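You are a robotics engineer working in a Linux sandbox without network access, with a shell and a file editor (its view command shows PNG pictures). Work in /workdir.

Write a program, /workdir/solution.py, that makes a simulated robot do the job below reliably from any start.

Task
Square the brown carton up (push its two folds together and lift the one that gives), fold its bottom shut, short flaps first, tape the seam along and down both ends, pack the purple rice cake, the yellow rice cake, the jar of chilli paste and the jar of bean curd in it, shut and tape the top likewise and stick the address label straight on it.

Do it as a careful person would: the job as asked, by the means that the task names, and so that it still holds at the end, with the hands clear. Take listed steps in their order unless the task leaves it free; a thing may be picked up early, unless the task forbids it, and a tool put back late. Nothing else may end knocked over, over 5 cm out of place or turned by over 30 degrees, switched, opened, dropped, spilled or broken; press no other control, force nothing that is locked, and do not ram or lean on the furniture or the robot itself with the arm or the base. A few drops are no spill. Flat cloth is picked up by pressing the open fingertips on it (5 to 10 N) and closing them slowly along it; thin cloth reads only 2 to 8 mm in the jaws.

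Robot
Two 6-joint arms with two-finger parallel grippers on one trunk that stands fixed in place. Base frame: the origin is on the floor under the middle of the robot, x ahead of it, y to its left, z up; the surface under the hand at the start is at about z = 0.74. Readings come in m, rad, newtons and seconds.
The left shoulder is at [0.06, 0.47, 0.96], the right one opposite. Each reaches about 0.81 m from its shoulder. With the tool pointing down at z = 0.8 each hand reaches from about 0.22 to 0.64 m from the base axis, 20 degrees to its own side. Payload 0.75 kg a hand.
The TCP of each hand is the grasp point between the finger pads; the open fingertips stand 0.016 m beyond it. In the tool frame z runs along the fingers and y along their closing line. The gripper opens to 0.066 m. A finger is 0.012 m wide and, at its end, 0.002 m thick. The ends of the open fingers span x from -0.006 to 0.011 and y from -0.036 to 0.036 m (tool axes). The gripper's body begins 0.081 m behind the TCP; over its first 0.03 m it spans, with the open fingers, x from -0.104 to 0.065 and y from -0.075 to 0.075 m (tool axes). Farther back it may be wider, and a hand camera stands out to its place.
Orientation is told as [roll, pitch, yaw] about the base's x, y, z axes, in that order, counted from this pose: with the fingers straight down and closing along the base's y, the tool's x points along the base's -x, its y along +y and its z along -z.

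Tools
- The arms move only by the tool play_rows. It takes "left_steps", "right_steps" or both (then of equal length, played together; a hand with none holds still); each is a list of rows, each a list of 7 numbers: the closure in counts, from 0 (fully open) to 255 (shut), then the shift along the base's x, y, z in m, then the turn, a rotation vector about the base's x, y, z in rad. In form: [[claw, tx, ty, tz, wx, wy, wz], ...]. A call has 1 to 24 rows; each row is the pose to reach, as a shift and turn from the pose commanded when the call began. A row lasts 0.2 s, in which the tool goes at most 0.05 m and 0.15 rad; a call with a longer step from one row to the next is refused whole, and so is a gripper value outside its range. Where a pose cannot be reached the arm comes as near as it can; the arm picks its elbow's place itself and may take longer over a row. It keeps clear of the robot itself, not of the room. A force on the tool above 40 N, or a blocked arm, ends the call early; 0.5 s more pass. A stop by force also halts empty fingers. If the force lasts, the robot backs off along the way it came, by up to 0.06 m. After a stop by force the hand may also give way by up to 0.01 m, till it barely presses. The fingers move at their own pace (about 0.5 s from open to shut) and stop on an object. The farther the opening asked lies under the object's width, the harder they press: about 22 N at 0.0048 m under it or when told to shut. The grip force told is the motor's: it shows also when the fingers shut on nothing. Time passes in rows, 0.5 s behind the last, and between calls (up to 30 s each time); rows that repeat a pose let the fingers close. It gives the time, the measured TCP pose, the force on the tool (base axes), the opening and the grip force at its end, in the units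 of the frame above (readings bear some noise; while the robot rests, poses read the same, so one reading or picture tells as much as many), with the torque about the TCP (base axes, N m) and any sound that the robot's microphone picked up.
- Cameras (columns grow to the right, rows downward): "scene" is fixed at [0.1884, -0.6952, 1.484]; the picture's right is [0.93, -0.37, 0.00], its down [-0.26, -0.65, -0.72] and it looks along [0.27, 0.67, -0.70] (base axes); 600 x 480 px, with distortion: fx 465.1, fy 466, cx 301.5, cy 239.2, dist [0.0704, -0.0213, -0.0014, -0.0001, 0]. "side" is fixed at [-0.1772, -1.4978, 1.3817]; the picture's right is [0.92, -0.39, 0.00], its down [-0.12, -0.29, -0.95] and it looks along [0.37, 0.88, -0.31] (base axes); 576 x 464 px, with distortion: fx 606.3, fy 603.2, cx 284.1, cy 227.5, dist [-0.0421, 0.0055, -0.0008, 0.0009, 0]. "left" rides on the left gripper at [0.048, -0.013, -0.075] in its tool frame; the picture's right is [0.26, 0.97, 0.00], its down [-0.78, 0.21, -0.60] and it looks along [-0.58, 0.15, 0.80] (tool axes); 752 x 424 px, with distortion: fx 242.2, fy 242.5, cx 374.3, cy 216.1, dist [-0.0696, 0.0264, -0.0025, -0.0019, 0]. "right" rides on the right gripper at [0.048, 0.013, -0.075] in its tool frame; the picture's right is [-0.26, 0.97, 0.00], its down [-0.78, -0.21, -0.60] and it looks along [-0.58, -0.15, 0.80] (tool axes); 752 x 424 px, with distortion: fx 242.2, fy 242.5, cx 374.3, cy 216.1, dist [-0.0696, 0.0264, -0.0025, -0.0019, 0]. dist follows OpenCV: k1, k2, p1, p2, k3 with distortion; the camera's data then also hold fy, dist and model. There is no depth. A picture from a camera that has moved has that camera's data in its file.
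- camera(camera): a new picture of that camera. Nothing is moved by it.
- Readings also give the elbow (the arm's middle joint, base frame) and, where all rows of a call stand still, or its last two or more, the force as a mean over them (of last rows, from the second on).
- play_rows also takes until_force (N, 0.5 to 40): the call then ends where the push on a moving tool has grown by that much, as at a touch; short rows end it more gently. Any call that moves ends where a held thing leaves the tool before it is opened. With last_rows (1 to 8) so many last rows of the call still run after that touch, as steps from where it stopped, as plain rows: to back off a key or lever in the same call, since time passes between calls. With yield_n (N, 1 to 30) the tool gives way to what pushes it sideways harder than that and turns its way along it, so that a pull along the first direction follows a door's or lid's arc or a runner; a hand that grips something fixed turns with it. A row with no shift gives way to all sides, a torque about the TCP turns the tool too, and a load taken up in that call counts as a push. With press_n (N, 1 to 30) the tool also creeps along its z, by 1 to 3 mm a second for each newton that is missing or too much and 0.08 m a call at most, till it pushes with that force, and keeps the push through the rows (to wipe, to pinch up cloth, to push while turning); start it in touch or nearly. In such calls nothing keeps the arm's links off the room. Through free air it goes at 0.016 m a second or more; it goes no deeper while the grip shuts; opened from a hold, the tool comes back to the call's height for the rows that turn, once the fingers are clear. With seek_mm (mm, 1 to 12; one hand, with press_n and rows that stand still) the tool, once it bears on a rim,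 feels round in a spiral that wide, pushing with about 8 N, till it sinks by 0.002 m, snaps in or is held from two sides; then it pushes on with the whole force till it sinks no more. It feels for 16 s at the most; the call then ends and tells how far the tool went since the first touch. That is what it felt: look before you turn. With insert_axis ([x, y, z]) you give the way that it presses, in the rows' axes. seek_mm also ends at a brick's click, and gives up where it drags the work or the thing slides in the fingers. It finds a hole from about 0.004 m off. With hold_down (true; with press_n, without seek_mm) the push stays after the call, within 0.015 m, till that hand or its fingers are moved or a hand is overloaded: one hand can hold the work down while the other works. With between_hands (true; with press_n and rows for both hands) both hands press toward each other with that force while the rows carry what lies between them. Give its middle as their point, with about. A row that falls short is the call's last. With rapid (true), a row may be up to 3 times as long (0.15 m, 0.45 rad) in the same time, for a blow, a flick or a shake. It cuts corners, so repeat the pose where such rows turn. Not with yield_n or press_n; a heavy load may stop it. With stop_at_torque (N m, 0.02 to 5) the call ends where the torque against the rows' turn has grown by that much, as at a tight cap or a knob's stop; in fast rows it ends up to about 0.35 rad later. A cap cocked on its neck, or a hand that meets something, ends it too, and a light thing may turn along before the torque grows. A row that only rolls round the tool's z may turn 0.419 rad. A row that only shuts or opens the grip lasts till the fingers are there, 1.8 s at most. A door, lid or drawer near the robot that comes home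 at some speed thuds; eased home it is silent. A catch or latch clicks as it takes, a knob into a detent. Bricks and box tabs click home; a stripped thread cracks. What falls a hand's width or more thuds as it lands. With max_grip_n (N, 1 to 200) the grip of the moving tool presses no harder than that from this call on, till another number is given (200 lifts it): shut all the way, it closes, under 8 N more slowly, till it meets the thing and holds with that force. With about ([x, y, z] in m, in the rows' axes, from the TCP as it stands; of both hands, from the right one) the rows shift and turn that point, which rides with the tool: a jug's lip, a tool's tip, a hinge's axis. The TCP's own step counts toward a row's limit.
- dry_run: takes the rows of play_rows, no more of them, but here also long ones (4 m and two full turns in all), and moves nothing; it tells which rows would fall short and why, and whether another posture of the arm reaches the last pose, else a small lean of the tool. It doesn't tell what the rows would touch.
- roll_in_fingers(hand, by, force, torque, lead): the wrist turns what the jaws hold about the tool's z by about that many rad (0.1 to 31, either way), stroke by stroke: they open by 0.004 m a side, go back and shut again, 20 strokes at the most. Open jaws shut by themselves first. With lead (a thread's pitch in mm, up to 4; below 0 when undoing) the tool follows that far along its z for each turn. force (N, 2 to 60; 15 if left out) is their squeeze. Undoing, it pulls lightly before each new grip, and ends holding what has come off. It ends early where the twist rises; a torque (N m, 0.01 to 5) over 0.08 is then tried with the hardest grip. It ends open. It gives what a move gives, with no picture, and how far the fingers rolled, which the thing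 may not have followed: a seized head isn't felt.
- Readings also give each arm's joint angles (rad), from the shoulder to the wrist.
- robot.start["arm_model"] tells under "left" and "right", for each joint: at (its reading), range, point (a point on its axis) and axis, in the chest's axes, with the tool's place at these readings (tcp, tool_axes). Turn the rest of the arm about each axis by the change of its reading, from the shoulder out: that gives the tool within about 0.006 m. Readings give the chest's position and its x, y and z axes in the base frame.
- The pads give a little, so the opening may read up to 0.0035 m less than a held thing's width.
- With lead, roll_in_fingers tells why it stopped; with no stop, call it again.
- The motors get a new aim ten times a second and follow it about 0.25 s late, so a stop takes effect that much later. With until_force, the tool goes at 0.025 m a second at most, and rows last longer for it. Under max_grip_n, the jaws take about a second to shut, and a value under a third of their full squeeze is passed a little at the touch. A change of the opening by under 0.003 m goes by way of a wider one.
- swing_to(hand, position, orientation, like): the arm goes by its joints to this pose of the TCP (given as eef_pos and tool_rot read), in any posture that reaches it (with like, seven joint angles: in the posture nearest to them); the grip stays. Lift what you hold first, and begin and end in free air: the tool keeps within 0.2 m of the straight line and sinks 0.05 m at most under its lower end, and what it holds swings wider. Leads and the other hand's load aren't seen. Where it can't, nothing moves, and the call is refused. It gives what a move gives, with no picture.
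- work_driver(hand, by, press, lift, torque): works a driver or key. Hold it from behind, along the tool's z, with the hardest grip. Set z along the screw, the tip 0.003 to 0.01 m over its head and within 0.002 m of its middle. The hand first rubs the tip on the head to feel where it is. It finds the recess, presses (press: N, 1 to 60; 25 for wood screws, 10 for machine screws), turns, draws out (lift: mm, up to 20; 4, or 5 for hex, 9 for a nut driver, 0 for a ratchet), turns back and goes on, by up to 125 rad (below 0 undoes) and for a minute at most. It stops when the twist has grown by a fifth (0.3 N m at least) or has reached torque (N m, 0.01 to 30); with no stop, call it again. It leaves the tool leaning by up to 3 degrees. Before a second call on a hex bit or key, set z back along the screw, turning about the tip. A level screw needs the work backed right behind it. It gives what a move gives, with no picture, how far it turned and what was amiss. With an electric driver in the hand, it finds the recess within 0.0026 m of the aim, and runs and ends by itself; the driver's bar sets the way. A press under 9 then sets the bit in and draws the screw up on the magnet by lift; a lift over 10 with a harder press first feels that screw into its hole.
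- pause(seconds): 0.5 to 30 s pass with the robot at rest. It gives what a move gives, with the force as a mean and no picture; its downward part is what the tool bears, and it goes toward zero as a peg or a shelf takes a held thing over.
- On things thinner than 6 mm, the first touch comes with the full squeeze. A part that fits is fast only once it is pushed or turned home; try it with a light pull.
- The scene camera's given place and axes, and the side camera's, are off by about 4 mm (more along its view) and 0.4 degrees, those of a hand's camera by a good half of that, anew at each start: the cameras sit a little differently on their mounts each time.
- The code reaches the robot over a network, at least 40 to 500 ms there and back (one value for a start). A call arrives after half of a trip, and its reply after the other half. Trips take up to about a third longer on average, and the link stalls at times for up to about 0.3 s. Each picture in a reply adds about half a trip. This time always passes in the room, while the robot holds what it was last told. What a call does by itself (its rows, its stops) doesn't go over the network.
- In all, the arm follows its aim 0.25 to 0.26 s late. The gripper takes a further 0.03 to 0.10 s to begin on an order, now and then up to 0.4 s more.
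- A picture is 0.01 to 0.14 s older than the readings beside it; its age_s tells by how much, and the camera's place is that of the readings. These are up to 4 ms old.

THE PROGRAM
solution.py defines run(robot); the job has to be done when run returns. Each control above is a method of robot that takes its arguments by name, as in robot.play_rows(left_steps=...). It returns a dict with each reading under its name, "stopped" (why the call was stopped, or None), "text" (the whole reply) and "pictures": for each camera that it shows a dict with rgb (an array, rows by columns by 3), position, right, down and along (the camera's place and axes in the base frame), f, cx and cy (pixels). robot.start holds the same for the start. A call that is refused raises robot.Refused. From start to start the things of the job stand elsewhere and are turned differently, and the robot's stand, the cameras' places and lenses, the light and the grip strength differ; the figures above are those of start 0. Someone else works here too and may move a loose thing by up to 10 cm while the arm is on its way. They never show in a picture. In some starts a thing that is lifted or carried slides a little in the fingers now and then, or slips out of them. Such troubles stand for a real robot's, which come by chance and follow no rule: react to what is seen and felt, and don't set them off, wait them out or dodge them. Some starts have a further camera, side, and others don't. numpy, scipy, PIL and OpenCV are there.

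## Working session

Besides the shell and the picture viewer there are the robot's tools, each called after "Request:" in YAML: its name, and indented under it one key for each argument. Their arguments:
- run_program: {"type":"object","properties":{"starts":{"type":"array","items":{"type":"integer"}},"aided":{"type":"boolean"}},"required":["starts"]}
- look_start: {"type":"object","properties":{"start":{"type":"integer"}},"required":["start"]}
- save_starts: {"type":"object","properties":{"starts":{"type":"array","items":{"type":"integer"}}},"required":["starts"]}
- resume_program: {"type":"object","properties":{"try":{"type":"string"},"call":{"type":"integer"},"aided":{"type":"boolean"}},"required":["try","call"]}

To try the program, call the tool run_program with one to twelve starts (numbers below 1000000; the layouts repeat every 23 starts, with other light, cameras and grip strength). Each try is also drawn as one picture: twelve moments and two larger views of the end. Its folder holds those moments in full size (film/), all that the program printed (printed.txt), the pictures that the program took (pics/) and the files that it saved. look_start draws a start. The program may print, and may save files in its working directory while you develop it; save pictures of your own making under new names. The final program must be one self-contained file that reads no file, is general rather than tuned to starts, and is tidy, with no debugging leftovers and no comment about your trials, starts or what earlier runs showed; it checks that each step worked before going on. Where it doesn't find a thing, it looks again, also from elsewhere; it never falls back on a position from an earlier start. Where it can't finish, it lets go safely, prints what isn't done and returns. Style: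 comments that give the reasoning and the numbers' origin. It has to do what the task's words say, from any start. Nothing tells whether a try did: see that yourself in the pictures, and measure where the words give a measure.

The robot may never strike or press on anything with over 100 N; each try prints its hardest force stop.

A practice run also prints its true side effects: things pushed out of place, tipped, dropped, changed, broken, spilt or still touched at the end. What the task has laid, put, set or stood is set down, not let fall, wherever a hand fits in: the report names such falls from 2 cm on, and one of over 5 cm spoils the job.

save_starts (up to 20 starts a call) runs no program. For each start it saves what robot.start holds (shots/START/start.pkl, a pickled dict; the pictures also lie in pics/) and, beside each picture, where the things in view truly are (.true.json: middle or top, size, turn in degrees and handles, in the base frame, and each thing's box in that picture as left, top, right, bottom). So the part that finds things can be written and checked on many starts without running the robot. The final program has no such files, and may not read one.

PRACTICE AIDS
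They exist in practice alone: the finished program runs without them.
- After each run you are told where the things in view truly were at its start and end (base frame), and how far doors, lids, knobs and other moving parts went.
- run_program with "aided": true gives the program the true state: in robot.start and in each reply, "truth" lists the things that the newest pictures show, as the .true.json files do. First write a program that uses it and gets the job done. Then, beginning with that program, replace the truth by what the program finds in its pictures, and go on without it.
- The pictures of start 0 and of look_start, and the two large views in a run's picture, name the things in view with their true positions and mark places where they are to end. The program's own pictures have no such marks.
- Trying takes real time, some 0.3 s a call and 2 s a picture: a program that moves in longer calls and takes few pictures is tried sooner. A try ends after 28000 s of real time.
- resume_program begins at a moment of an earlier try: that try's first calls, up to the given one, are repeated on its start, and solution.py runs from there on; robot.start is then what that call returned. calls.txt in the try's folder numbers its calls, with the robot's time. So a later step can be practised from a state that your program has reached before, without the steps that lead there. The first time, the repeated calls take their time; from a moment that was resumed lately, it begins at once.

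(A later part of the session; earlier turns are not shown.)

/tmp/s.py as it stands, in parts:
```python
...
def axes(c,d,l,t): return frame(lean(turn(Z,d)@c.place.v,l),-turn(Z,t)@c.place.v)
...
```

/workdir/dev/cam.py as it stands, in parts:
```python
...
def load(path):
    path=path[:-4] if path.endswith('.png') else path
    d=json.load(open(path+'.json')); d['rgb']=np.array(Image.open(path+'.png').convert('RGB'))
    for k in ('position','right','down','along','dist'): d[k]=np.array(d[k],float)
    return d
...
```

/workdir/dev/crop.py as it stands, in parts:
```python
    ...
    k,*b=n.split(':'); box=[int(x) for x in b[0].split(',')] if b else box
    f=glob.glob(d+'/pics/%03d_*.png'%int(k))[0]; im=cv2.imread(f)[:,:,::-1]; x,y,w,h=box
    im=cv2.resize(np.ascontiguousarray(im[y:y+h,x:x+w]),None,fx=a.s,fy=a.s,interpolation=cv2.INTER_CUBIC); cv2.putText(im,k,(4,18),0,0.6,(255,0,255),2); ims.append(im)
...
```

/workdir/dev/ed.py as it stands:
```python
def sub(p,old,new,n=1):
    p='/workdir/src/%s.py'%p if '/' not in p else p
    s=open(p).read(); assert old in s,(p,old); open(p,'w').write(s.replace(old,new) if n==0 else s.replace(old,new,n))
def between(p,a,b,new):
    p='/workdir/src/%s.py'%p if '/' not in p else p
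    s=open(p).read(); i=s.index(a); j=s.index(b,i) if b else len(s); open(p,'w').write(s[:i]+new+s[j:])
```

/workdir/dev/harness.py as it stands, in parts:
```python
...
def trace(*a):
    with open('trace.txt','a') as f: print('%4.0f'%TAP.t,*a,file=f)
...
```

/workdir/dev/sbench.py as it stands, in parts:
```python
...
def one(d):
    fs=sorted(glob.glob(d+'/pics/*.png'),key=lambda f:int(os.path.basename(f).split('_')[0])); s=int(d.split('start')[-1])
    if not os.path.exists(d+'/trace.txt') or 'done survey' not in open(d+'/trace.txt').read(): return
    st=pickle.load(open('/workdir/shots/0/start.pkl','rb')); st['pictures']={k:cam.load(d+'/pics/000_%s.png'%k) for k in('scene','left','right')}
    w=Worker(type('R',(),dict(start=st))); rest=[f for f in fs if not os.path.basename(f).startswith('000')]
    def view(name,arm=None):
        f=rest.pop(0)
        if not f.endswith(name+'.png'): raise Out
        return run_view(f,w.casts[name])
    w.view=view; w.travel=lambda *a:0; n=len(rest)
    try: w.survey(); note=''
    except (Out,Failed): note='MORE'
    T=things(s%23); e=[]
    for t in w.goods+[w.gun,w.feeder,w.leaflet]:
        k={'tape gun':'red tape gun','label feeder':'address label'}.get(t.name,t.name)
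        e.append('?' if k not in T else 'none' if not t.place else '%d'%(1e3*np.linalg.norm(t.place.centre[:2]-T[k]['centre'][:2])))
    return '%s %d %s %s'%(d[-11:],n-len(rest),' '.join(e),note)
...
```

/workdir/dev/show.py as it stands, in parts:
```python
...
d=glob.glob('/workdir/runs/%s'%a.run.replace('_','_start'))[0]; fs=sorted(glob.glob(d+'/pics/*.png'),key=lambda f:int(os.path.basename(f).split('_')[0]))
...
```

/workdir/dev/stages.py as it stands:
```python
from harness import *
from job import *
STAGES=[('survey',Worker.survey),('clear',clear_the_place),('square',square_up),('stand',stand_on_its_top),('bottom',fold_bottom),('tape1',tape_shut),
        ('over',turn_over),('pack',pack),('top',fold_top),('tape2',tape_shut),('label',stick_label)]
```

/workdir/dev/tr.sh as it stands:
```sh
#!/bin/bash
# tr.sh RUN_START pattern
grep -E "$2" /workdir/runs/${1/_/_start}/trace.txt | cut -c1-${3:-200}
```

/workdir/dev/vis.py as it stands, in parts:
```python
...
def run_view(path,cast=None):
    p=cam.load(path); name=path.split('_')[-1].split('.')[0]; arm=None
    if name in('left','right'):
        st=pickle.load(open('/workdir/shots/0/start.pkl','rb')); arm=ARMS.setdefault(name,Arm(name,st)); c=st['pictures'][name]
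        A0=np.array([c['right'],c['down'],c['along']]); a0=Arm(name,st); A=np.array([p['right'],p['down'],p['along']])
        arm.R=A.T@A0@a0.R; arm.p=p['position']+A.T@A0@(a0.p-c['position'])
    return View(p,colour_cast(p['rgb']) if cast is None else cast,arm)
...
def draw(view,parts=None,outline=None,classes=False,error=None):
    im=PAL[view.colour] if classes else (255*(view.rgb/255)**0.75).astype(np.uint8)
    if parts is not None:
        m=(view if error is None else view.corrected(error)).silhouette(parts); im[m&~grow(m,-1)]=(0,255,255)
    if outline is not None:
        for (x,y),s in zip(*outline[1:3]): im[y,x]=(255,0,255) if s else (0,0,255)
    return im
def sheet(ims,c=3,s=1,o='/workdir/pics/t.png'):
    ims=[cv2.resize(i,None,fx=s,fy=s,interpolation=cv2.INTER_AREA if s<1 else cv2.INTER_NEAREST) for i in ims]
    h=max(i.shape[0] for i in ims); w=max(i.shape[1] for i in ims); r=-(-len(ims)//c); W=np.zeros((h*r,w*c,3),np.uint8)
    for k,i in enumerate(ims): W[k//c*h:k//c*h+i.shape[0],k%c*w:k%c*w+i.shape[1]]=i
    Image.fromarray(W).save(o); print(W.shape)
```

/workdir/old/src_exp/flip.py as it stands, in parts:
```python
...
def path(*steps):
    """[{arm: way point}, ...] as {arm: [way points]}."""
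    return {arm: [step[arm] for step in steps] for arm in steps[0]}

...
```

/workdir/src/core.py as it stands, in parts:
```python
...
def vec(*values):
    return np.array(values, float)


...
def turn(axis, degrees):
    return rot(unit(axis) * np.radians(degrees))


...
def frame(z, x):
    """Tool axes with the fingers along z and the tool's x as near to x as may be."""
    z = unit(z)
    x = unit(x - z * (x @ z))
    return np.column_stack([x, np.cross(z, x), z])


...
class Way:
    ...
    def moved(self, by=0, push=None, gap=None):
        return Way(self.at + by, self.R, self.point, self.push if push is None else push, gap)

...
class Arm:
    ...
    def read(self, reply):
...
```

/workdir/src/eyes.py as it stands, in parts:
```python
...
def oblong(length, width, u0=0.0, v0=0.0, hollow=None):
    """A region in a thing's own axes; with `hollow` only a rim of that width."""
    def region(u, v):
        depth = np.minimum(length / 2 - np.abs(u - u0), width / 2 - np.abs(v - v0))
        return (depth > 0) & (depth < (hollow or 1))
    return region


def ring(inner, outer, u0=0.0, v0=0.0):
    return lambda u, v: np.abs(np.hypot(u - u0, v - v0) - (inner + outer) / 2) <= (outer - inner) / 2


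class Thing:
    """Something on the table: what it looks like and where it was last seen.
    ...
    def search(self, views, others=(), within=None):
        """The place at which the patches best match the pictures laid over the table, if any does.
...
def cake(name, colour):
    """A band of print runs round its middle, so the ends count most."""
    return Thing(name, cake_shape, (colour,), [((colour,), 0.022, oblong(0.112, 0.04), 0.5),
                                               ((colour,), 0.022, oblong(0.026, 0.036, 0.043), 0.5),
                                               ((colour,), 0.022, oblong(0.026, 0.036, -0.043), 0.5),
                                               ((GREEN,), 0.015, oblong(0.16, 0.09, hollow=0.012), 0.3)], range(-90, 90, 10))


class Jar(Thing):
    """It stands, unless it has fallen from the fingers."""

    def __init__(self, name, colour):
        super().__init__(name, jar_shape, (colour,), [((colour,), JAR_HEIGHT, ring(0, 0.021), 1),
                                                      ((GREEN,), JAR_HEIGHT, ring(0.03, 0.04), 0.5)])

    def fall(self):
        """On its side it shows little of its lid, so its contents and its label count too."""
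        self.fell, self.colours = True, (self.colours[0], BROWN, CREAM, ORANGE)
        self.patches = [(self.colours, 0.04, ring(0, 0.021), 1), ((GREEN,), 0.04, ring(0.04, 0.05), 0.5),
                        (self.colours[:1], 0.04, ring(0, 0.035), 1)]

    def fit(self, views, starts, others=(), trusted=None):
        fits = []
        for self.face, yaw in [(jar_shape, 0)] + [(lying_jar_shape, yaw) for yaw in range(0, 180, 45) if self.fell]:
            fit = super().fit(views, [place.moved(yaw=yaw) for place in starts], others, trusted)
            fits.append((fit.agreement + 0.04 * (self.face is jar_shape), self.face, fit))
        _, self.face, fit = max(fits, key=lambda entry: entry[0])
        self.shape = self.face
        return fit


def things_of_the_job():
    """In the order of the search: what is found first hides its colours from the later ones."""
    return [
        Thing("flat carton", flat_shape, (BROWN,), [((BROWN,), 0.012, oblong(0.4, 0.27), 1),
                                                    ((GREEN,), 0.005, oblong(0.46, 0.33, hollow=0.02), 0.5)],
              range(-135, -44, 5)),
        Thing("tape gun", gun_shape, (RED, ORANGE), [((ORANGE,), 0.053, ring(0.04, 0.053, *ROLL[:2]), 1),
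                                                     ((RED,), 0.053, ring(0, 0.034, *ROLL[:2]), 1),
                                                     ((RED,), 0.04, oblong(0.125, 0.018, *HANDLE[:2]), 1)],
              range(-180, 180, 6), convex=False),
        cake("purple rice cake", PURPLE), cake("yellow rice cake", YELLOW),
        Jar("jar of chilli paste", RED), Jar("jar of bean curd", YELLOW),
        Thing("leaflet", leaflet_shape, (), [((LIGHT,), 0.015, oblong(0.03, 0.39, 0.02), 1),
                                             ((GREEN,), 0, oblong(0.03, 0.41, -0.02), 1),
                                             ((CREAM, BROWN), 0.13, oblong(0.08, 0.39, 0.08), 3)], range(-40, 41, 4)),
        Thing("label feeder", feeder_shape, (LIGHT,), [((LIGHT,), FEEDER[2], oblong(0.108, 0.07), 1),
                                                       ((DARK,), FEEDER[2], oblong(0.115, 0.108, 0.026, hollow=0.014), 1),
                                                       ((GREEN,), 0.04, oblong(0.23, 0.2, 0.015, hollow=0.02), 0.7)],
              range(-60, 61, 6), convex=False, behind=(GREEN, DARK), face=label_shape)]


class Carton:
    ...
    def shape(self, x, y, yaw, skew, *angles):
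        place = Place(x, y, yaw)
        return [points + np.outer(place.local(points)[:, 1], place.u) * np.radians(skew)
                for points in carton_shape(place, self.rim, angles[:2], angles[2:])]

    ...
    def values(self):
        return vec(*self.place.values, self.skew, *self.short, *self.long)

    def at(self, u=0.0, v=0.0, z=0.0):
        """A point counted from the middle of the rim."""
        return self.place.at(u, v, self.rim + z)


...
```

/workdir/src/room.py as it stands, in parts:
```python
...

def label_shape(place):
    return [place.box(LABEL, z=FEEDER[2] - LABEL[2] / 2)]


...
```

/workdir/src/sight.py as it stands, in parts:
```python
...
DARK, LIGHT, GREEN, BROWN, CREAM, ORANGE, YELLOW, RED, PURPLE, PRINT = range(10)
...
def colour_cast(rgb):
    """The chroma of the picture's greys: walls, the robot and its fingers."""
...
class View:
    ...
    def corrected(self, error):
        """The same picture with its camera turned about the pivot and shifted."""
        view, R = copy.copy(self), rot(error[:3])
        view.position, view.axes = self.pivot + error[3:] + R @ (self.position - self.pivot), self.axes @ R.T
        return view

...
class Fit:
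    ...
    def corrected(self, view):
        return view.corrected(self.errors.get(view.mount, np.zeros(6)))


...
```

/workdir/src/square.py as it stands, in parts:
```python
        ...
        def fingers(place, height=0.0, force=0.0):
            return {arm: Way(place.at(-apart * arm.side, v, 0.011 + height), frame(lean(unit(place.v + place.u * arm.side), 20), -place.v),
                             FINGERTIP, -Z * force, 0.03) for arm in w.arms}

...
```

```bash
cd /workdir && cat > dev/walls.py <<'E'
import sys,glob,re
for f in sorted(sum((glob.glob('/workdir/runs/%s*/trace.txt'%a) for a in sys.argv[1:]),[])):
    out=''; 
    for l in open(f):
        m=re.search(r"true roll_on_wall:(\d+) \('(-?\d+),(-?\d+),(-?\d+)'.*w([\d.]+)",l)
        if m: last=m
        m2=re.search(r"#\d+ roll_on_wall:(\d+) r p\S+ e(\S+) F(\S+) w(\d+)",l)
        if m2 and 'last' in dir() and last and int(last[2])>0:
            out+=' %s%s/%s(%s)'%('' if m2[1]==first else '>',last[3],m2[4],m2[3].split(',')[0]) if 'first' in dir() else ''; last=None
        if m2 and 'first' not in dir(): first=m2[1]
        if re.search(r' align m',l) and not out.endswith('\n   '): out+='\n   '
        if ' bare ' in l: out+=' bare'+l.split('bare')[1].strip()
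    print(f.split('/')[3][:3]+f.split('/')[3][9:],out.strip())
E
python3 dev/walls.py 091 089 | cut -c1-200; grep -h "grip_force" runs/091_start60/pics/*.json | head -2; python3 - <<'E'
import pickle,glob
print(open('/workdir/runs/091_start60/calls.txt').read()[:300])
E
```

```text
08936 
08937 
08941 
08943 
08947 
08948 >1/23(2) 13/23(12) >17/24(14) bare[]
    0/23(14) -1/23(2) >-2/23(7) 11/23(15) 9/23(3) >3/24(8) bare[]
08949 9/23(12) 4/23(13) >3/24(3) 11/23(16) >5/24(2) bare[]
    4/23(13) >-1/24(5) 7/24(16) 6/24(2) >2/25(9) bare[]
08951 -2/23(11) >-1/23(14) 11/24(16) >8/24(5) bare[]
    -1/23(14) >-6/24(8) 6/24(17) >5/24(2) bare[]
08952 
08953 2/23(14) >-3/24(0) 6/24(6) >-1/24(12) bare[]
    -1/24(14) >-6/24(6) 1/24(15) >-4/24(9) bare[]
08954 0/24(14) >-5/24(0) 2/24(16) >-1/24(11) bare[]
    0/23(15) -3/23(16) >-7/24(6) 2/24(6) -2/24(7) >-7/25(15) bare[]
08955 -2/23(14) >-3/23(0) 9/24(9) >1/24(17) bare[]
    -5/24(13) -8/23(15) >-10/24(8) -1/24(16) -2/24(17) >-2/24(3) bare[]
09156 -3/24(14) >-5/24(0) 5/24(8) >-7/26(11) bare[]
    -1/24(15) -2/24(15) >-4/24(4) 4/24(7) >-9/27(15) bare[]
09157 5/23(14) 6/23(15) >2/24(14) 11/24(15) 11/24(17) >5/25(17) bare[]
09158 1/23(13) >-2/23(1) 7/24(17) >4/24(3) bare[]
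    -6/23(14) >-7/23(4) -3/25(18) >2/25(2) bare[]
09159 -1/24(14) >-2/24(0) 8/24(16) >1/24(5) bare[]
    0/24(15) 3/24(2) >1/24(7) 10/24(17) 10/24(2) >4/24(4) bare[]
09160 4/24(11) -3/25(12) -8/26(12) -15/28(11) -16/29(12) >-20/29(6) -14/26(10) -21/29(14) -24/31(13) -24/33(13) -23/35(13)
    5/24(12) 2/24(14) -2/25(13) -8/25(16) -14/27(14) -16/28(15)
    1/24(0) -3/25(6) >-6/27(8) 1/26(5) -6/28(2) -11/30(14) -11/33(6) -14/35(4) -16/35(9)
09161 
09162 -4/23(13) -5/23(14) >-10/23(-1) 1/24(15) -2/24(16) >-1/24(0) bare[]
    -7/23(14) >-5/23(6) 5/23(12) >5/23(16) bare[]
09164 -1/23(12) >-3/24(1) 5/24(14) >5/24(1) bare[]
    -3/23(15) >-8/24(1) -3/25(17) >-5/25(8) bare[]
09166 -3/23(13) >-3/23(1) 5/24(17) >6/24(17) bare[]
    0/23(13) >-3/23(6) 5/24(16) 7/24(3) >5/24(6) bare[]
09169 4/23(14) >-5/24(0) 6/24(4) >1/25(16) bare[]
    4/23(14) >-2/23(8) 12/24(17) >3/24(1) bare[]
09170 -1/23(14) >-5/23(0) 1/25(16) -2/24(17) >0/24(16) bare[]
    0/23(15) >1/23(1) 11/24(4) 8/24(12) >1/24(18) bare[]
09175 0/23(12) >-1/23(6) 1/24(16) >1/25(17) bare[]
    -3/23(12) -3/24(1) >-5/24(7) 12/23(10) 2/25(13) 0/25(10) >-4/25(16) bare[]
1 1.7 s play_rows
2 1.8 s camera
3 1.9 s camera
4 4.3 s play_rows
5 4.3 s camera
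6 4.5 s camera
7 4.7 s camera
8 17.9 s play_rows
9 18.0 s camera
10 19.6 s play_rows
11 20.4 s play_rows
12 21.1 s play_rows
13 21.9 s play_rows
14 23.3 s play_rows
15 24.7 s play_rows
16 25.9 s play_rows
17 30.9 s play
```

```bash
cd /workdir && python3 dev/show.py 091_60 | tr ' ' '\n' | awk '$1+0>235 && $1+0<325' | tr '\n' ' '; dev/tr.sh 091_60 'take_gun|find tape' 150 | head -32; grep -h "grip_force\|grip force" -r runs/091_start60/*.txt | head -3; python3 - <<'E'
import json,glob
f=sorted(glob.glob('/workdir/runs/091_start60/pics/*right.json'))[5]; print(json.load(open(f)).keys())
E
```

```text
240s 241l 242r 261s 262l 263r 266r 268r 272r 284l 292s 293l 297s 299s 301s 303s 305s 307s 313s 315s 317s 319s 321s 322s 323l 324r    4 find tape gun [ 0.51 -0.52 -0.28] err -10,-2,-1 460/0.93
 421 #231 take_gun:76 r p480.0,-532.2,846.6 e-3,1,-2 F1,1,1 w60
 421 find tape gun [ 0.53 -0.49  4.49] err 10,20,3 112/0.80
 424 #233 take_gun:76 r p503.2,-511.2,846.9 e-1,2,-2 F-2,1,2 w60
 424 find tape gun [ 0.53 -0.49  3.94] err 11,24,3 89/0.68
 427 #235 take_gun:81 r p484.5,-510.6,815.8 e-1,0,-3 F1,0,1 w60
 428 #236 take_gun:81 r p483.0,-511.0,816.7 e-3,0,-2 F-1,-1,-1 w60
 428 #237 take_gun:81 r p486.6,-512.2,819.7 e1,-1,1 F-1,-1,-1 w60
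 428 find tape gun [ 0.53 -0.49  4.42] err 11,21,3 132/0.94
 431 #239 take_gun:85 r p487.3,-514.0,808.5 e1,0,0 F-1,0,0 w60
 432 #240 take_gun:86 r p483.4,-514.6,788.2 e2,0,-1 F-2,0,1 w60
 433 #241 take_gun:86 r p479.9,-515.6,768.1 e0,-1,-1 F-3,0,0 w60
 436 #242 take_gun:87 r p480.9,-514.8,768.1 e1,0,-1 F-2,0,0 w22
 438 #243 take_gun:95 r p494.5,-514.6,828.2 e0,-1,-1 F2,0,-7 w22
 439 #244 take_gun:96 r p494.7,-516.2,829.4 e1,-3,0 F3,0,-6 w22
 441 #245 take_gun:97 r p520.6,-511.7,869.4 e1,0,0 F-1,-1,-6 w22
 451 #247 take_gun:98 r p422.5,-439.3,1001.5 e3,1,2 F-1,0,-4 w22
 537 #305 take_gun:76 r p505.2,-511.8,846.9 e0,1,-2 F0,0,0 w60
 537 find tape gun [ 0.54 -0.49  8.66] err 9,20,3 110/0.81
 540 #307 take_gun:81 r p500.8,-519.3,818.5 e0,-1,0 F-1,0,1 w60
 540 find tape gun [ 0.54 -0.49  9.31] err 9,22,3 130/0.94
 542 #309 take_gun:85 r p501.3,-517.8,808.0 e1,-2,-1 F-1,0,1 w60
 542 #310 take_gun:85 r p500.8,-515.8,807.7 e0,0,-1 F1,0,-2 w60
 544 #311 take_gun:86 r p495.5,-515.8,787.6 e0,1,-1 F-2,0,1 w60
 545 #312 take_gun:86 r p493.9,-516.8,767.1 e0,0,-2 F-2,0,1 w60
 548 #313 take_gun:87 r p494.4,-516.2,766.8 e0,1,-2 F-3,0,1 w22
 550 #314 take_gun:95 r p506.9,-512.4,825.9 e-2,2,-3 F2,0,-7 w22
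 551 #315 take_gun:96 r p507.2,-513.7,827.1 e-1,1,-2 F3,-1,-6 w22
 553 #316 take_gun:97 r p532.9,-507.9,867.3 e-1,3,-2 F-2,1,-6 w22
 562 #318 take_gun:98 r p421.4,-440.0,999.3 e1,0,-1 F-1,-1,-5 w22
 641 #367 take_gun:76 r p505.3,-511.0,846.8 e0,1,-2 F1,1,1 w60
 641 find tape gun [ 0.54 -0.5   6.72] err 14,21,4 109/0.80
dict_keys(['position', 'right', 'down', 'along', 'f', 'cx', 'cy', 'fy', 'dist', 'model', 'age_s'])
```

```bash
cd /workdir && python3 dev/show.py 091_60 322 323 324 292 -c 2 -s 0.9; for s in 56 57 58 59 60 61 62 64 66 69 70 75; do ls runs/091_start$s/*.pkl >/dev/null; done; python3 - <<'E'
import pickle
for s in range(0,26):
    try: d=pickle.load(open('/workdir/shots/%d/start.pkl'%s,'rb'))
    except: continue
    print([k for k in d if 'pict' not in k and 'left' not in k and 'right' not in k]); print(d['text'][:1500]); break
E
```

```text
(864, 1354, 3)
['stopped', 'text', 'time', 'chest position', 'chest axes', 'arm_model']
time: 0.0
left_eef_pos: [0.4278, 0.3385, 1.0355]
left_tool_rot: [0.008, 0.019, 0.0]
left_wrist_force: [-0.7, -1.0, -0.2]
left_wrist_torque: [-0.01, 0.0, 0.0]
left_grip_width: 0.0658
left_grip_force: 0.0
left_joint angles: [0.344, 0.12, 0.0, 1.501, -0.002, 1.541, 0.342]
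left_elbow: [0.1492, 0.4372, 1.2528]
right_eef_pos: [0.2757, -0.0837, 1.077]
right_tool_rot: [-0.021, 0.012, 0.005]
right_wrist_force: [-0.5, -0.5, 0.0]
right_wrist_torque: [0.02, 0.0, 0.02]
right_grip_width: 0.066
right_grip_force: 0.2
right_joint angles: [1.061, 0.323, 0.0, 1.077, 0.002, 1.766, 1.054]
right_elbow: [0.1315, -0.3395, 1.2259]
chest position: [0.0, 0.0, 0.96]
chest axes: [[1.0, 0.0, 0.0], [0.0, 1.0, 0.0], [0.0, 0.0, 1.0]]
```

View /workdir/pics/t.png

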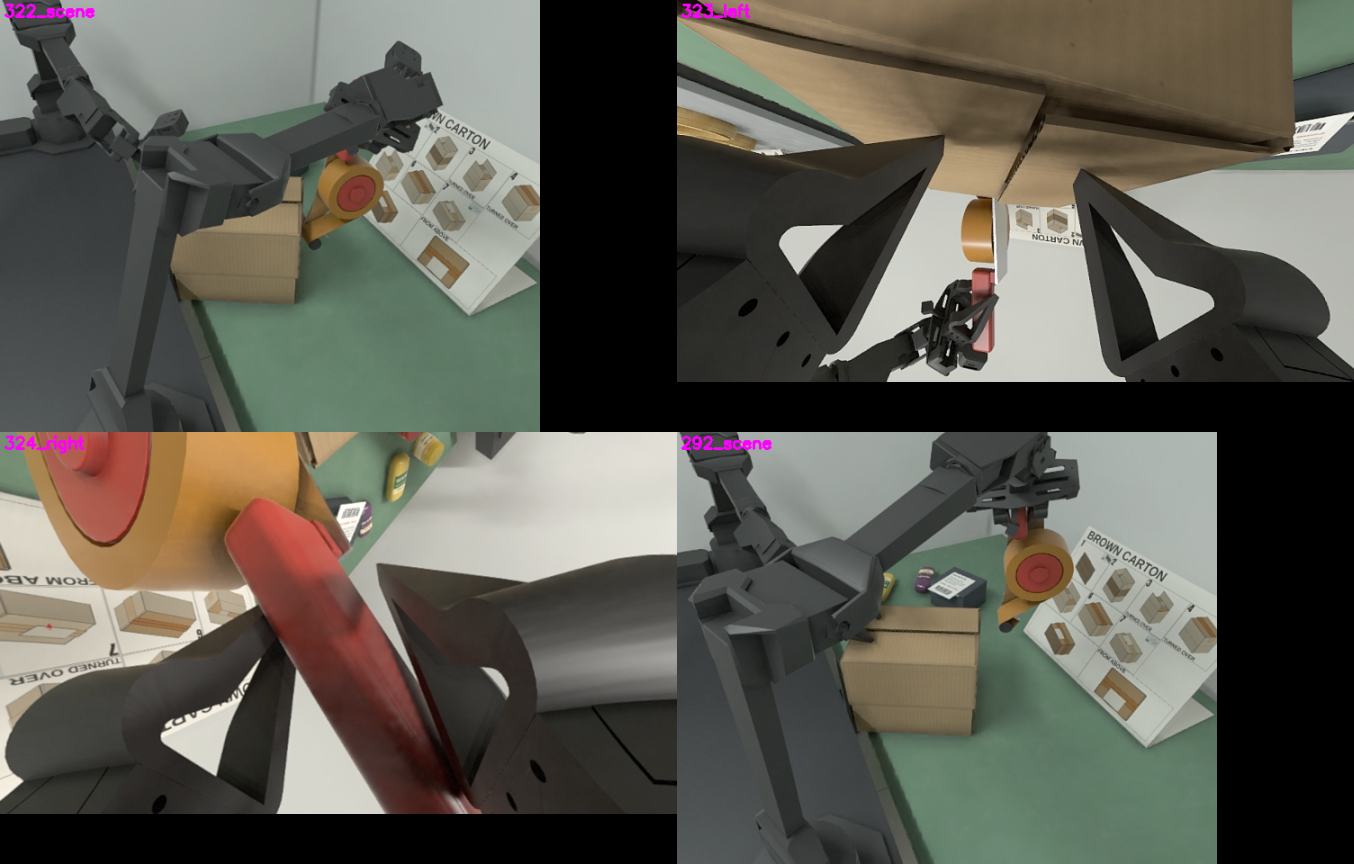

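```bash
cd /workdir && sed -n 95,189p src/sight.py; cat > /tmp/hull.py <<'E'
import sys; sys.path[:0]=['/workdir/src']
from eyes import *
from scipy.spatial import Delaunay
P=np.vstack(GUN); H=ConvexHull(P); c=vec(0.035,-0.01,0)
seen=[]
for eq in H.equations:
    if any(np.linalg.norm(eq-e)<1e-3 for e in seen): continue
    seen.append(eq); n=eq[:3]; on=P[np.abs(P@n+eq[3])<1e-5]; F=frame(n,vec(1,0.01,0.02))
    h=ConvexHull(on@F[:,:2]); m=-(h.equations[:,:2]@(c@F[:,:2])+h.equations[:,2]).max()
    if m>-0.004: up=-n; print('up',up.round(2),'roll %.0f pitch %.0f'%(np.degrees(np.arctan2(up[1],up[2])),np.degrees(np.arcsin(up[0]))),'margin %.0f'%(m*1e3),'height %.0f'%(-(n@c+eq[3])*1e3))
E
python3 /tmp/hull.py; cat dev/res.sh; grep -n "def run_view" -A8 dev/vis.py; grep -n "def draw" -A12 dev/vis.py
```

```text
        for points in parts:
            faces = ConvexHull(np.vstack([points - self.position, np.zeros(3)])).equations
            sides = faces[np.abs(faces[:, 3]) < 1e-9, :3]
            if len(sides):
                distance = np.minimum(distance, (rays @ sides.T).max(axis=1))
        return np.minimum(distance, 1) * self.f

    def silhouette(self, parts, margin=0):
        """The pixels that the parts cover, widened by a margin in pixels."""
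        height, width = self.colour.shape
        grid = np.stack(np.meshgrid(np.arange(1.5, width, 4), np.arange(1.5, height, 4)), axis=-1)
        distance = self.outside(parts, self.rays(grid)).reshape(grid.shape[:2])
        return cv2.resize(distance, None, fx=4, fy=4)[:height, :width] < margin

    def outline(self, mask, behind=(GREEN,), count=240):
        """Pixels along the mask's border, which of them border on what can only lie behind the thing,
        and the choice of a model's parts that they outline."""
        to_mask, to_ground = (cv2.distanceTransform((~region).astype(np.uint8), cv2.DIST_L2, 5)
                              for region in (mask, grow(grow(self.shows(*behind) & ~mask, -1), 1)))
        # Blur leaves a fringe of mixed colour; the true edge runs along its middle.
        fringe = to_mask + to_ground < 6.5
        contours, _ = cv2.findContours((mask | fringe & (to_mask < to_ground)).astype(np.uint8),
                                       cv2.RETR_EXTERNAL, cv2.CHAIN_APPROX_NONE)
        pixels = np.vstack([contour[:, 0] for contour in contours] + [np.zeros((0, 2), int)])
        pixels = pixels[::len(pixels) // count + 1]
        return self, pixels, to_ground[pixels[:, 1], pixels[:, 0]] < 3.5, list

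    def cut_edges(self, within, count=80):
        """The same for the ends of a carton's flaps. They show the corrugation, which has contrast in all directions."""
        rows, columns = np.gradient(self.light)
        a, b, c = (cv2.GaussianBlur(product, (0, 0), 1.6) for product in (rows * rows, columns * columns, rows * columns))
        contrast = np.sqrt(np.maximum((a + b) / 2 - np.hypot((a - b) / 2, c), 0))
        least = max(0.018, 3 * np.median(contrast[within]))
        pixels = np.argwhere(within & (contrast > least) & (contrast > 0.8 * cv2.dilate(contrast, np.ones((5, 5)))))[:, ::-1]
        pixels = pixels[::max(len(pixels) // count + 1, 4)]
        return self, pixels, np.ones(len(pixels), bool), lambda parts: [flap[1::2] for flap in parts[1:]]


class Fit:
    """A model laid over its outlines in one or more pictures.

    shape(*values) gives the model as convex point sets. The values begin at `guess` and are expected
    within `spread` of it. Each camera's pose error is an unknown too, within what the task states;
    the result is told as the `trusted` arm's readings would tell it."""

    def __init__(self, shape, guess, spread, outlines, trusted=None):
        outlines = [outline for outline in outlines if len(outline[1]) > 8]
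        mounts = list(dict.fromkeys(view.mount for view, *_ in outlines))
        scales = np.reshape([[0.05] * 3 + [0.0005 if mount is trusted else 0.006] * 2 + [0.004] if isinstance(mount, Arm)
                             else [0.005] * 6 for mount in mounts], (-1, 6))
        rays = [view.rays(pixels) for view, pixels, *_ in outlines]
        owner = [mounts.index(view.mount) for view, *_ in outlines]
        sure = np.concatenate([outline[2] for outline in outlines] + [np.zeros(0, bool)])
        guess, spread, size = vec(*guess), vec(*spread), len(guess)
        own = np.repeat(owner, [len(ray) for ray in rays])[:, None] == np.arange(len(mounts))

        def misses(x, nudge=0):
            """How far outside the model each border pixel lies; as such it is half a pixel inside."""
            parts, errors = shape(*(guess + x[:size] * spread)), (x[size:].reshape(-1, 6) + nudge) * scales
            return np.concatenate([view.corrected(errors[k]).outside(choice(parts), ray @ rot(errors[k, :3]).T) + 0.6
                                   for (view, _, _, choice), ray, k in zip(outlines, rays, owner)] + [np.zeros(0)])

        # Gauss-Newton steps in units of the spreads, with ever less weight on pixels that lie far off.
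        x, unknowns = np.zeros(size + scales.size), np.eye(size + scales.size)
        gap = misses(x)
        for tolerance in (16, 12, 8, 6, 4, 3, 2, 1.5, 1.5, 1.5) if outlines else ():
            by_value = np.array([misses(x + 0.01 * nudge) - gap for nudge in unknowns[:size]]).T
            by_error = np.array([misses(x, 0.01 * nudge) - gap for nudge in np.eye(6)]).T
            slopes = np.hstack([by_value, (own[:, :, None] * by_error[:, None]).reshape(len(gap), -1)]) / 0.01
            # A border on what may hide the thing only has to lie within it.
            weights = 0.36 * (sure | (gap > 0)) / (tolerance ** 2 + gap ** 2)
            x = x - np.linalg.solve(slopes.T * weights @ slopes + unknowns, slopes.T * weights @ gap + x)
            gap = misses(x)
        self.values = guess + x[:size] * spread
        self.parts = shape(*self.values)
        self.errors = dict(zip(mounts, x[size:].reshape(-1, 6) * scales))
        self.agreeing = sure & (np.abs(gap) < 2.5)
        self.support = int(self.agreeing.sum())
        self.agreement = self.support / max((sure | (gap > 2.5)).sum(), 1)

    def corrected(self, view):
        return view.corrected(self.errors.get(view.mount, np.zeros(6)))


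# ---------------------------------------------------------------- shapes

def box(centre, axes, size):
    signs = np.array(list(itertools.product((-0.5, 0.5), repeat=3)))
    return centre + (signs * size) @ np.transpose(axes)


def drum(centre, axes, rings):
    """A round body about the third axis, from its (height, radius) rings."""
    c, s = cos_sin(np.arange(0, 360, 15))
    return centre + np.vstack([np.column_stack([c * r, s * r, 0 * c + h]) for h, r in rings]) @ np.transpose(axes)
up [0.12 0.9  0.41] roll 66 pitch 7 margin -3 height 45
up [0.11 0.8  0.59] roll 53 pitch 6 margin -3 height 44
up [ 0.12  0.9  -0.41] roll 114 pitch 7 margin -3 height 45
up [ 0.11  0.78 -0.61] roll 128 pitch 6 margin -4 height 44
up [ 0.12  0.99 -0.  ] roll 90 pitch 7 margin 21 height 40
up [ 0.36 -0.93  0.  ] roll -90 pitch 21 margin 13 height 71
up [1. 0. 0.] roll 0 pitch 90 margin 2 height 188
up [0. 0. 1.] roll 0 pitch 0 margin 7 height 29
up [-0.61 -0.79 -0.  ] roll -90 pitch -38 margin -3 height 69
up [-0.38 -0.92  0.  ] roll -90 pitch -22 margin 1 height 71
up [-0.76 -0.65 -0.  ] roll -90 pitch -50 margin 17 height 67
up [ 0.13 -0.99  0.  ] roll -90 pitch 7 margin 4 height 72
up [-0.13 -0.99 -0.  ] roll -90 pitch -8 margin 6 height 72
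up [-0.92  0.38  0.  ] roll 90 pitch -67 margin -2 height 126
up [ 0.  0. -1.] roll 180 pitch 0 margin 37 height 24
#!/bin/bash
# res.sh RUN_START stage_done until [tries]: writes the stub for a resumed run and prints the call number
cat > /workdir/solution.py <<F
import sys; sys.path.insert(0,'/workdir/dev')
from watch import *
def run(robot):
    watch()
    run_stages(robot,STAGES,Worker,resume=('runs/${1/_/_start}','$2'),until='$3',tries=${4:-1})
F
grep -o "$2@[0-9]*" /workdir/runs/${1/_/_start}/printed.txt
11:def run_view(path,cast=None):
12-    p=cam.load(path); name=path.split('_')[-1].split('.')[0]; arm=None
13-    if name in('left','right'):
14-        st=pickle.load(open('/workdir/shots/0/start.pkl','rb')); arm=ARMS.setdefault(name,Arm(name,st)); c=st['pictures'][name]
15-        A0=np.array([c['right'],c['down'],c['along']]); a0=Arm(name,st); A=np.array([p['right'],p['down'],p['along']])
16-        arm.R=A.T@A0@a0.R; arm.p=p['position']+A.T@A0@(a0.p-c['position'])
17-    return View(p,colour_cast(p['rgb']) if cast is None else cast,arm)
18-ARMS={}
19-def draw(view,parts=None,outline=None,classes=False,error=None):
19:def draw(view,parts=None,outline=None,classes=False,error=None):
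20-    im=PAL[view.colour] if classes else (255*(view.rgb/255)**0.75).astype(np.uint8)
21-    if parts is not None:
22-        m=(view if error is None else view.corrected(error)).silhouette(parts); im[m&~grow(m,-1)]=(0,255,255)
23-    if outline is not None:
24-        for (x,y),s in zip(*outline[1:3]): im[y,x]=(255,0,255) if s else (0,0,255)
25-    return im
26-def sheet(ims,c=3,s=1,o='/workdir/pics/t.png'):
27-    ims=[cv2.resize(i,None,fx=s,fy=s,interpolation=cv2.INTER_AREA if s<1 else cv2.INTER_NEAREST) for i in ims]
28-    h=max(i.shape[0] for i in ims); w=max(i.shape[1] for i in ims); r=-(-len(ims)//c); W=np.zeros((h*r,w*c,3),np.uint8)
29-    for k,i in enumerate(ims): W[k//c*h:k//c*h+i.shape[0],k%c*w:k%c*w+i.shape[1]]=i
30-    Image.fromarray(W).save(o); print(W.shape)
```

```bash
cd /workdir && grep -n "gun_shape\|\.fell\|\.fall(" src/*.py dev/dry.py dev/watch.py | cut -c1-170; cat dev/ed.py; sed -n 60,110p dev/dry.py
```

```text
src/eyes.py:30:        self.place, self.fell = None, False
src/eyes.py:33:        self.fell = True
src/eyes.py:133:        self.fell, self.colours = True, (self.colours[0], BROWN, CREAM, ORANGE)
src/eyes.py:139:        for self.face, yaw in [(jar_shape, 0)] + [(lying_jar_shape, yaw) for yaw in range(0, 180, 45) if self.fell]:
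src/eyes.py:153:        Thing("tape gun", gun_shape, (RED, ORANGE), [((ORANGE,), 0.053, ring(0.04, 0.053, *ROLL[:2]), 1),
src/eyes.py:291:        gun = gun_shape(self.gun.place) if self.gun.place else ()
src/motion.py:58:                    arm.held.fall()
src/room.py:103:def gun_shape(place):
src/square.py:13:    goal, gun = w.plan.flat, gun_shape(w.gun.place)
src/tape.py:51:            gun.fell = False
src/tape.py:71:    if gun.fell:
src/tape.py:115:    w.gun.fell = False
src/tape.py:294:                 outlines_of([view], carton.shape(*carton.values), (BROWN, ORANGE), gun_shape(w.gun.place))).corrected(view)
dev/dry.py:90:    print(s,'t=%.0f'%w.robot.t,'flat %s %d'%(w.plan.flat.values.round(3),1e3*min(Room().plus('f',feeder_shape(Place(*P['label feeder']))+gun_shape(Place(*P[
def sub(p,old,new,n=1):
    p='/workdir/src/%s.py'%p if '/' not in p else p
    s=open(p).read(); assert old in s,(p,old); open(p,'w').write(s.replace(old,new) if n==0 else s.replace(old,new,n))
def between(p,a,b,new):
    p='/workdir/src/%s.py'%p if '/' not in p else p
    s=open(p).read(); i=s.index(a); j=s.index(b,i) if b else len(s); open(p,'w').write(s[:i]+new+s[j:])
def part(w,rise):
    try: ptl(w,rise)
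    except Failed as e:
        if 'did not part' not in str(e): raise RuntimeError(e)
    f=w.flat.place; w.move({w.left:w.left.goal.moved(f.at(-0.205)-w.left.goal.at)}); w.tube=f.moved(u=-WIDTH/2),22
square.part_the_layers=part
tape.Stroke.align=lambda s,w,rolling=0:0
tape.gap_between_flaps=lambda *a:0.0
bs=tape.bare_spots
def bare(w):
    o=tape.outlines_of; tape.outlines_of=lambda *a,**k:[]
    try: return bs(w)
    finally: tape.outlines_of=o
tape.bare_spots=bare
import label
label.see_label=lambda w,shape,spread,views: np.zeros(len(spread))
Thing.search0=Thing.search
Thing.search=lambda s,views,*a,**k: Thing.search0(s,views,*a,**k) if views else True
import goods
def counted(w,thing,f=goods.move_aside): f(w,thing)
goods.move_aside=counted; import pack as packmod; sys.modules['pack'].move_aside=counted
if __name__=='__main__':
  for s in [int(a) for a in sys.argv[1:]] or range(23):
    P=layout(s); w=Dry(Fake(s)); w.worst={}; w.busy=[]; w.table=P['table']; NOTES=[]
    for k,t in w.things.items():
        if P[k] is not None: w.note(t,Place(*P[k]))
    for name,f in STAGES[1:]:
        try: f(w)
        except Exception as e:
            NOTES.append('FAILED %s %r %s'%(name,e,['%s:%d'%(os.path.basename(f.filename)[:-3],f.lineno) for f in traceback.extract_tb(e.__traceback__)][1:4])); break
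    print(s,'t=%.0f'%w.robot.t,'flat %s %d'%(w.plan.flat.values.round(3),1e3*min(Room().plus('f',feeder_shape(Place(*P['label feeder']))+gun_shape(Place(*P['tape gun']))).room_for(a,[a.eased(x)]) for a,x in beside_the_folds(w,w.plan.flat).items())),'pack %.3f'%w.plan.packing.centre[1],*NOTES,'|',*['%s/%s/%s %d'%(*k,d*1e3) for k,d in w.worst.items() if d<-0.005],flush=True)
```

```bash
cd /workdir && cat > /tmp/e.py <<'E'
import sys; sys.path.insert(0,'/workdir/dev')
from ed import *
between('room','def gun_shape(place):','def label_shape','''class GunShape:
    """The gun on the table, rolled about its handle and with its nose raised by so many degrees."""

    def __init__(self, roll, pitch):
        self.roll, self.axes = roll, turn(Y, -pitch) @ turn(X, roll)
        self.height = -(np.vstack(GUN) @ self.axes[2]).min()

    def point(self, place, points):
        return place.at(z=self.height) + points @ (place.axes @ self.axes).T

    def __call__(self, place):
        return [self.point(place, points) for points in GUN]


# It can rest on its plate, on its hub and on its edges; the angles are those of its hull's faces.
GUN_POSES = [GunShape(*angles) for angles in ((0, 0), (180, 0), (90, 7), (-90, 21), (-90, -50))]
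gun_shape = GUN_POSES[0]


''')
between('eyes','class Jar(Thing):','def things_of_the_job','''class Tumbler(Thing):
    """A thing that may come to rest in other `poses` (shape, turn) when it falls from the fingers."""

    def fit(self, views, starts, others=(), trusted=None):
        fits = []
        for self.face, yaw in self.poses[:None if self.fell else 1]:
            fit = super().fit(views, [place.moved(yaw=yaw) for place in starts], others, trusted)
            fits.append((fit.agreement + 0.04 * (not fits), self.face, fit))
        _, self.face, fit = max(fits, key=lambda entry: entry[0])
        self.shape = self.face
        return fit


class Jar(Tumbler):
    poses = [(jar_shape, 0)] + [(lying_jar_shape, yaw) for yaw in range(0, 180, 45)]

    def __init__(self, name, colour):
        super().__init__(name, jar_shape, (colour,), [((colour,), JAR_HEIGHT, ring(0, 0.021), 1),
                                                      ((GREEN,), JAR_HEIGHT, ring(0.03, 0.04), 0.5)])

    def fall(self):
        """On its side it shows little of its lid, so its contents and its label count too."""
        self.fell, self.colours = True, (self.colours[0], BROWN, CREAM, ORANGE)
        self.patches = [(self.colours, 0.04, ring(0, 0.021), 1), ((GREEN,), 0.04, ring(0.04, 0.05), 0.5),
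                        (self.colours[:1], 0.04, ring(0, 0.035), 1)]


class Gun(Tumbler):
    poses = [(shape, 0) for shape in GUN_POSES]

    def __init__(self):
        super().__init__("tape gun", gun_shape, (RED, ORANGE),
                         [((ORANGE,), 0.053, ring(0.04, 0.053, *ROLL[:2]), 1), ((RED,), 0.053, ring(0, 0.034, *ROLL[:2]), 1),
                          ((RED,), 0.04, oblong(0.125, 0.018, *HANDLE[:2]), 1)], range(-180, 180, 6), convex=False)

    def fall(self):
        """However it lies, its red handle shows, with some of the roll ahead of it."""
        self.fell = True
        self.patches = [((RED,), 0.035, oblong(0.11, 0.018, HANDLE[0]), 1), ((RED, ORANGE), 0.05, ring(0, 0.05, ROLL[0]), 1),
                        ((ORANGE,), 0.05, oblong(0.1, 0.1, 0.08), 0.5), ((GREEN,), 0.03, oblong(0.13, 0.08, -0.115, hollow=0.015), 0.5)]


''')
between('eyes','        Thing("tape gun", gun_shape','        cake("purple','        Gun(),\n')
sub('eyes','gun = gun_shape(self.gun.place) if','gun = self.gun.shape(self.gun.place) if')
sub('tape','(BROWN, ORANGE), gun_shape(w.gun.place))','(BROWN, ORANGE), w.gun.shape(w.gun.place))')
E
python3 /tmp/e.py; cat > dev/t_fallen.py <<'E'
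import sys,glob,os; sys.path[:0]=['/workdir/dev','/workdir/src']
from vis import *
from eyes import *
def views(run,ns):
    d='/workdir/runs/'+run.replace('_','_start'); out=[]
    for n in ns:
        f=glob.glob(d+'/pics/%03d_*.png'%n)[0]; name=f.split('_')[-1]
        out.append(run_view(f,colour_cast(cam.load(d+'/pics/000_'+name)['rgb'])))
    return out
ims=[]
for run,ns,true in [('091_57',(601,602),(0.55,-0.399,160)),('091_57',(604,605),(0.55,-0.399,160)),('091_57',(617,618),(0.498,-0.379,0)),('091_57',(620,621),(0.498,-0.379,0)),('091_57',(608,),(0.55,-0.399,160)),('091_61',(392,393),(0.449,-0.513,137)),('091_61',(395,396),(0.449,-0.513,137)),('091_61',(398,399),(0.449,-0.513,137)),('091_61',(367,),None)]:
    V=views(run,ns); g=Gun(); g.fall(); p=g.search(V)
    if p is None: print(run,ns,'none'); continue
    out=''
    for s in GUN_POSES:
        g.face=s; f=Thing.fit(g,V,[p]); out+=' %d:%d/%.2f'%(s.roll,f.support,f.agreement)
    f=g.fit(V,[p]); print(run,ns,true,p.values.round(3),'->',f.values.round(3),g.shape.roll,out)
    ims.append(draw(f.corrected(V[-1]),f.parts))
sheet(ims,3,0.6)
E
python3 dev/t_fallen.py
```

```text
091_57 (601, 602) (0.55, -0.399, 160) [  0.542  -0.404 150.   ] -> [  0.547  -0.394 157.672] 180  0:101/0.38 180:180/0.82 90:109/0.41 -90:112/0.43 -90:59/0.26
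091_57 (604, 605) (0.55, -0.399, 160) [  0.546  -0.404 156.   ] -> [  0.55   -0.395 157.868] 180  0:122/0.50 180:183/0.87 90:142/0.57 -90:115/0.49 -90:73/0.39
091_57 (617, 618) (0.498, -0.379, 0) [  0.482  -0.392 -12.   ] -> [ 0.496 -0.374  2.267] 180  0:100/0.34 180:284/0.97 90:104/0.35 -90:110/0.37 -90:137/0.71
091_57 (620, 621) (0.498, -0.379, 0) [  0.482  -0.388 -12.   ] -> [ 0.499 -0.371  2.225] 180  0:219/0.64 180:148/0.96 90:155/0.45 -90:183/0.53 -90:41/0.73
091_57 (608,) (0.55, -0.399, 160) [  0.706  -0.476 -18.   ] -> [  0.707  -0.484 -21.661] 90  0:73/0.44 180:28/0.16 90:109/0.72 -90:80/0.53 -90:0/0.00
091_61 (392, 393) (0.449, -0.513, 137) [  0.454  -0.524 138.   ] -> [  0.45   -0.518 137.201] -90  0:100/0.43 180:84/0.42 90:96/0.49 -90:162/0.84 -90:56/0.22
091_61 (395, 396) (0.449, -0.513, 137) [  0.454  -0.528 138.   ] -> [  0.45   -0.517 137.019] -90  0:128/0.45 180:99/0.43 90:120/0.49 -90:194/0.85 -90:103/0.33
091_61 (398, 399) (0.449, -0.513, 137) [  0.566  -0.58  -18.   ] -> [  0.539  -0.583 -23.023] 90  0:67/0.49 180:79/0.58 90:97/0.72 -90:94/0.70 -90:0/0.00
091_61 (367,) None [ 0.49  -0.452  0.   ] -> [ 0.486 -0.443 -4.795] 0  0:130/0.96 180:24/0.15 90:69/0.50 -90:43/0.30 -90:32/0.31
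(762, 1353, 3)
```

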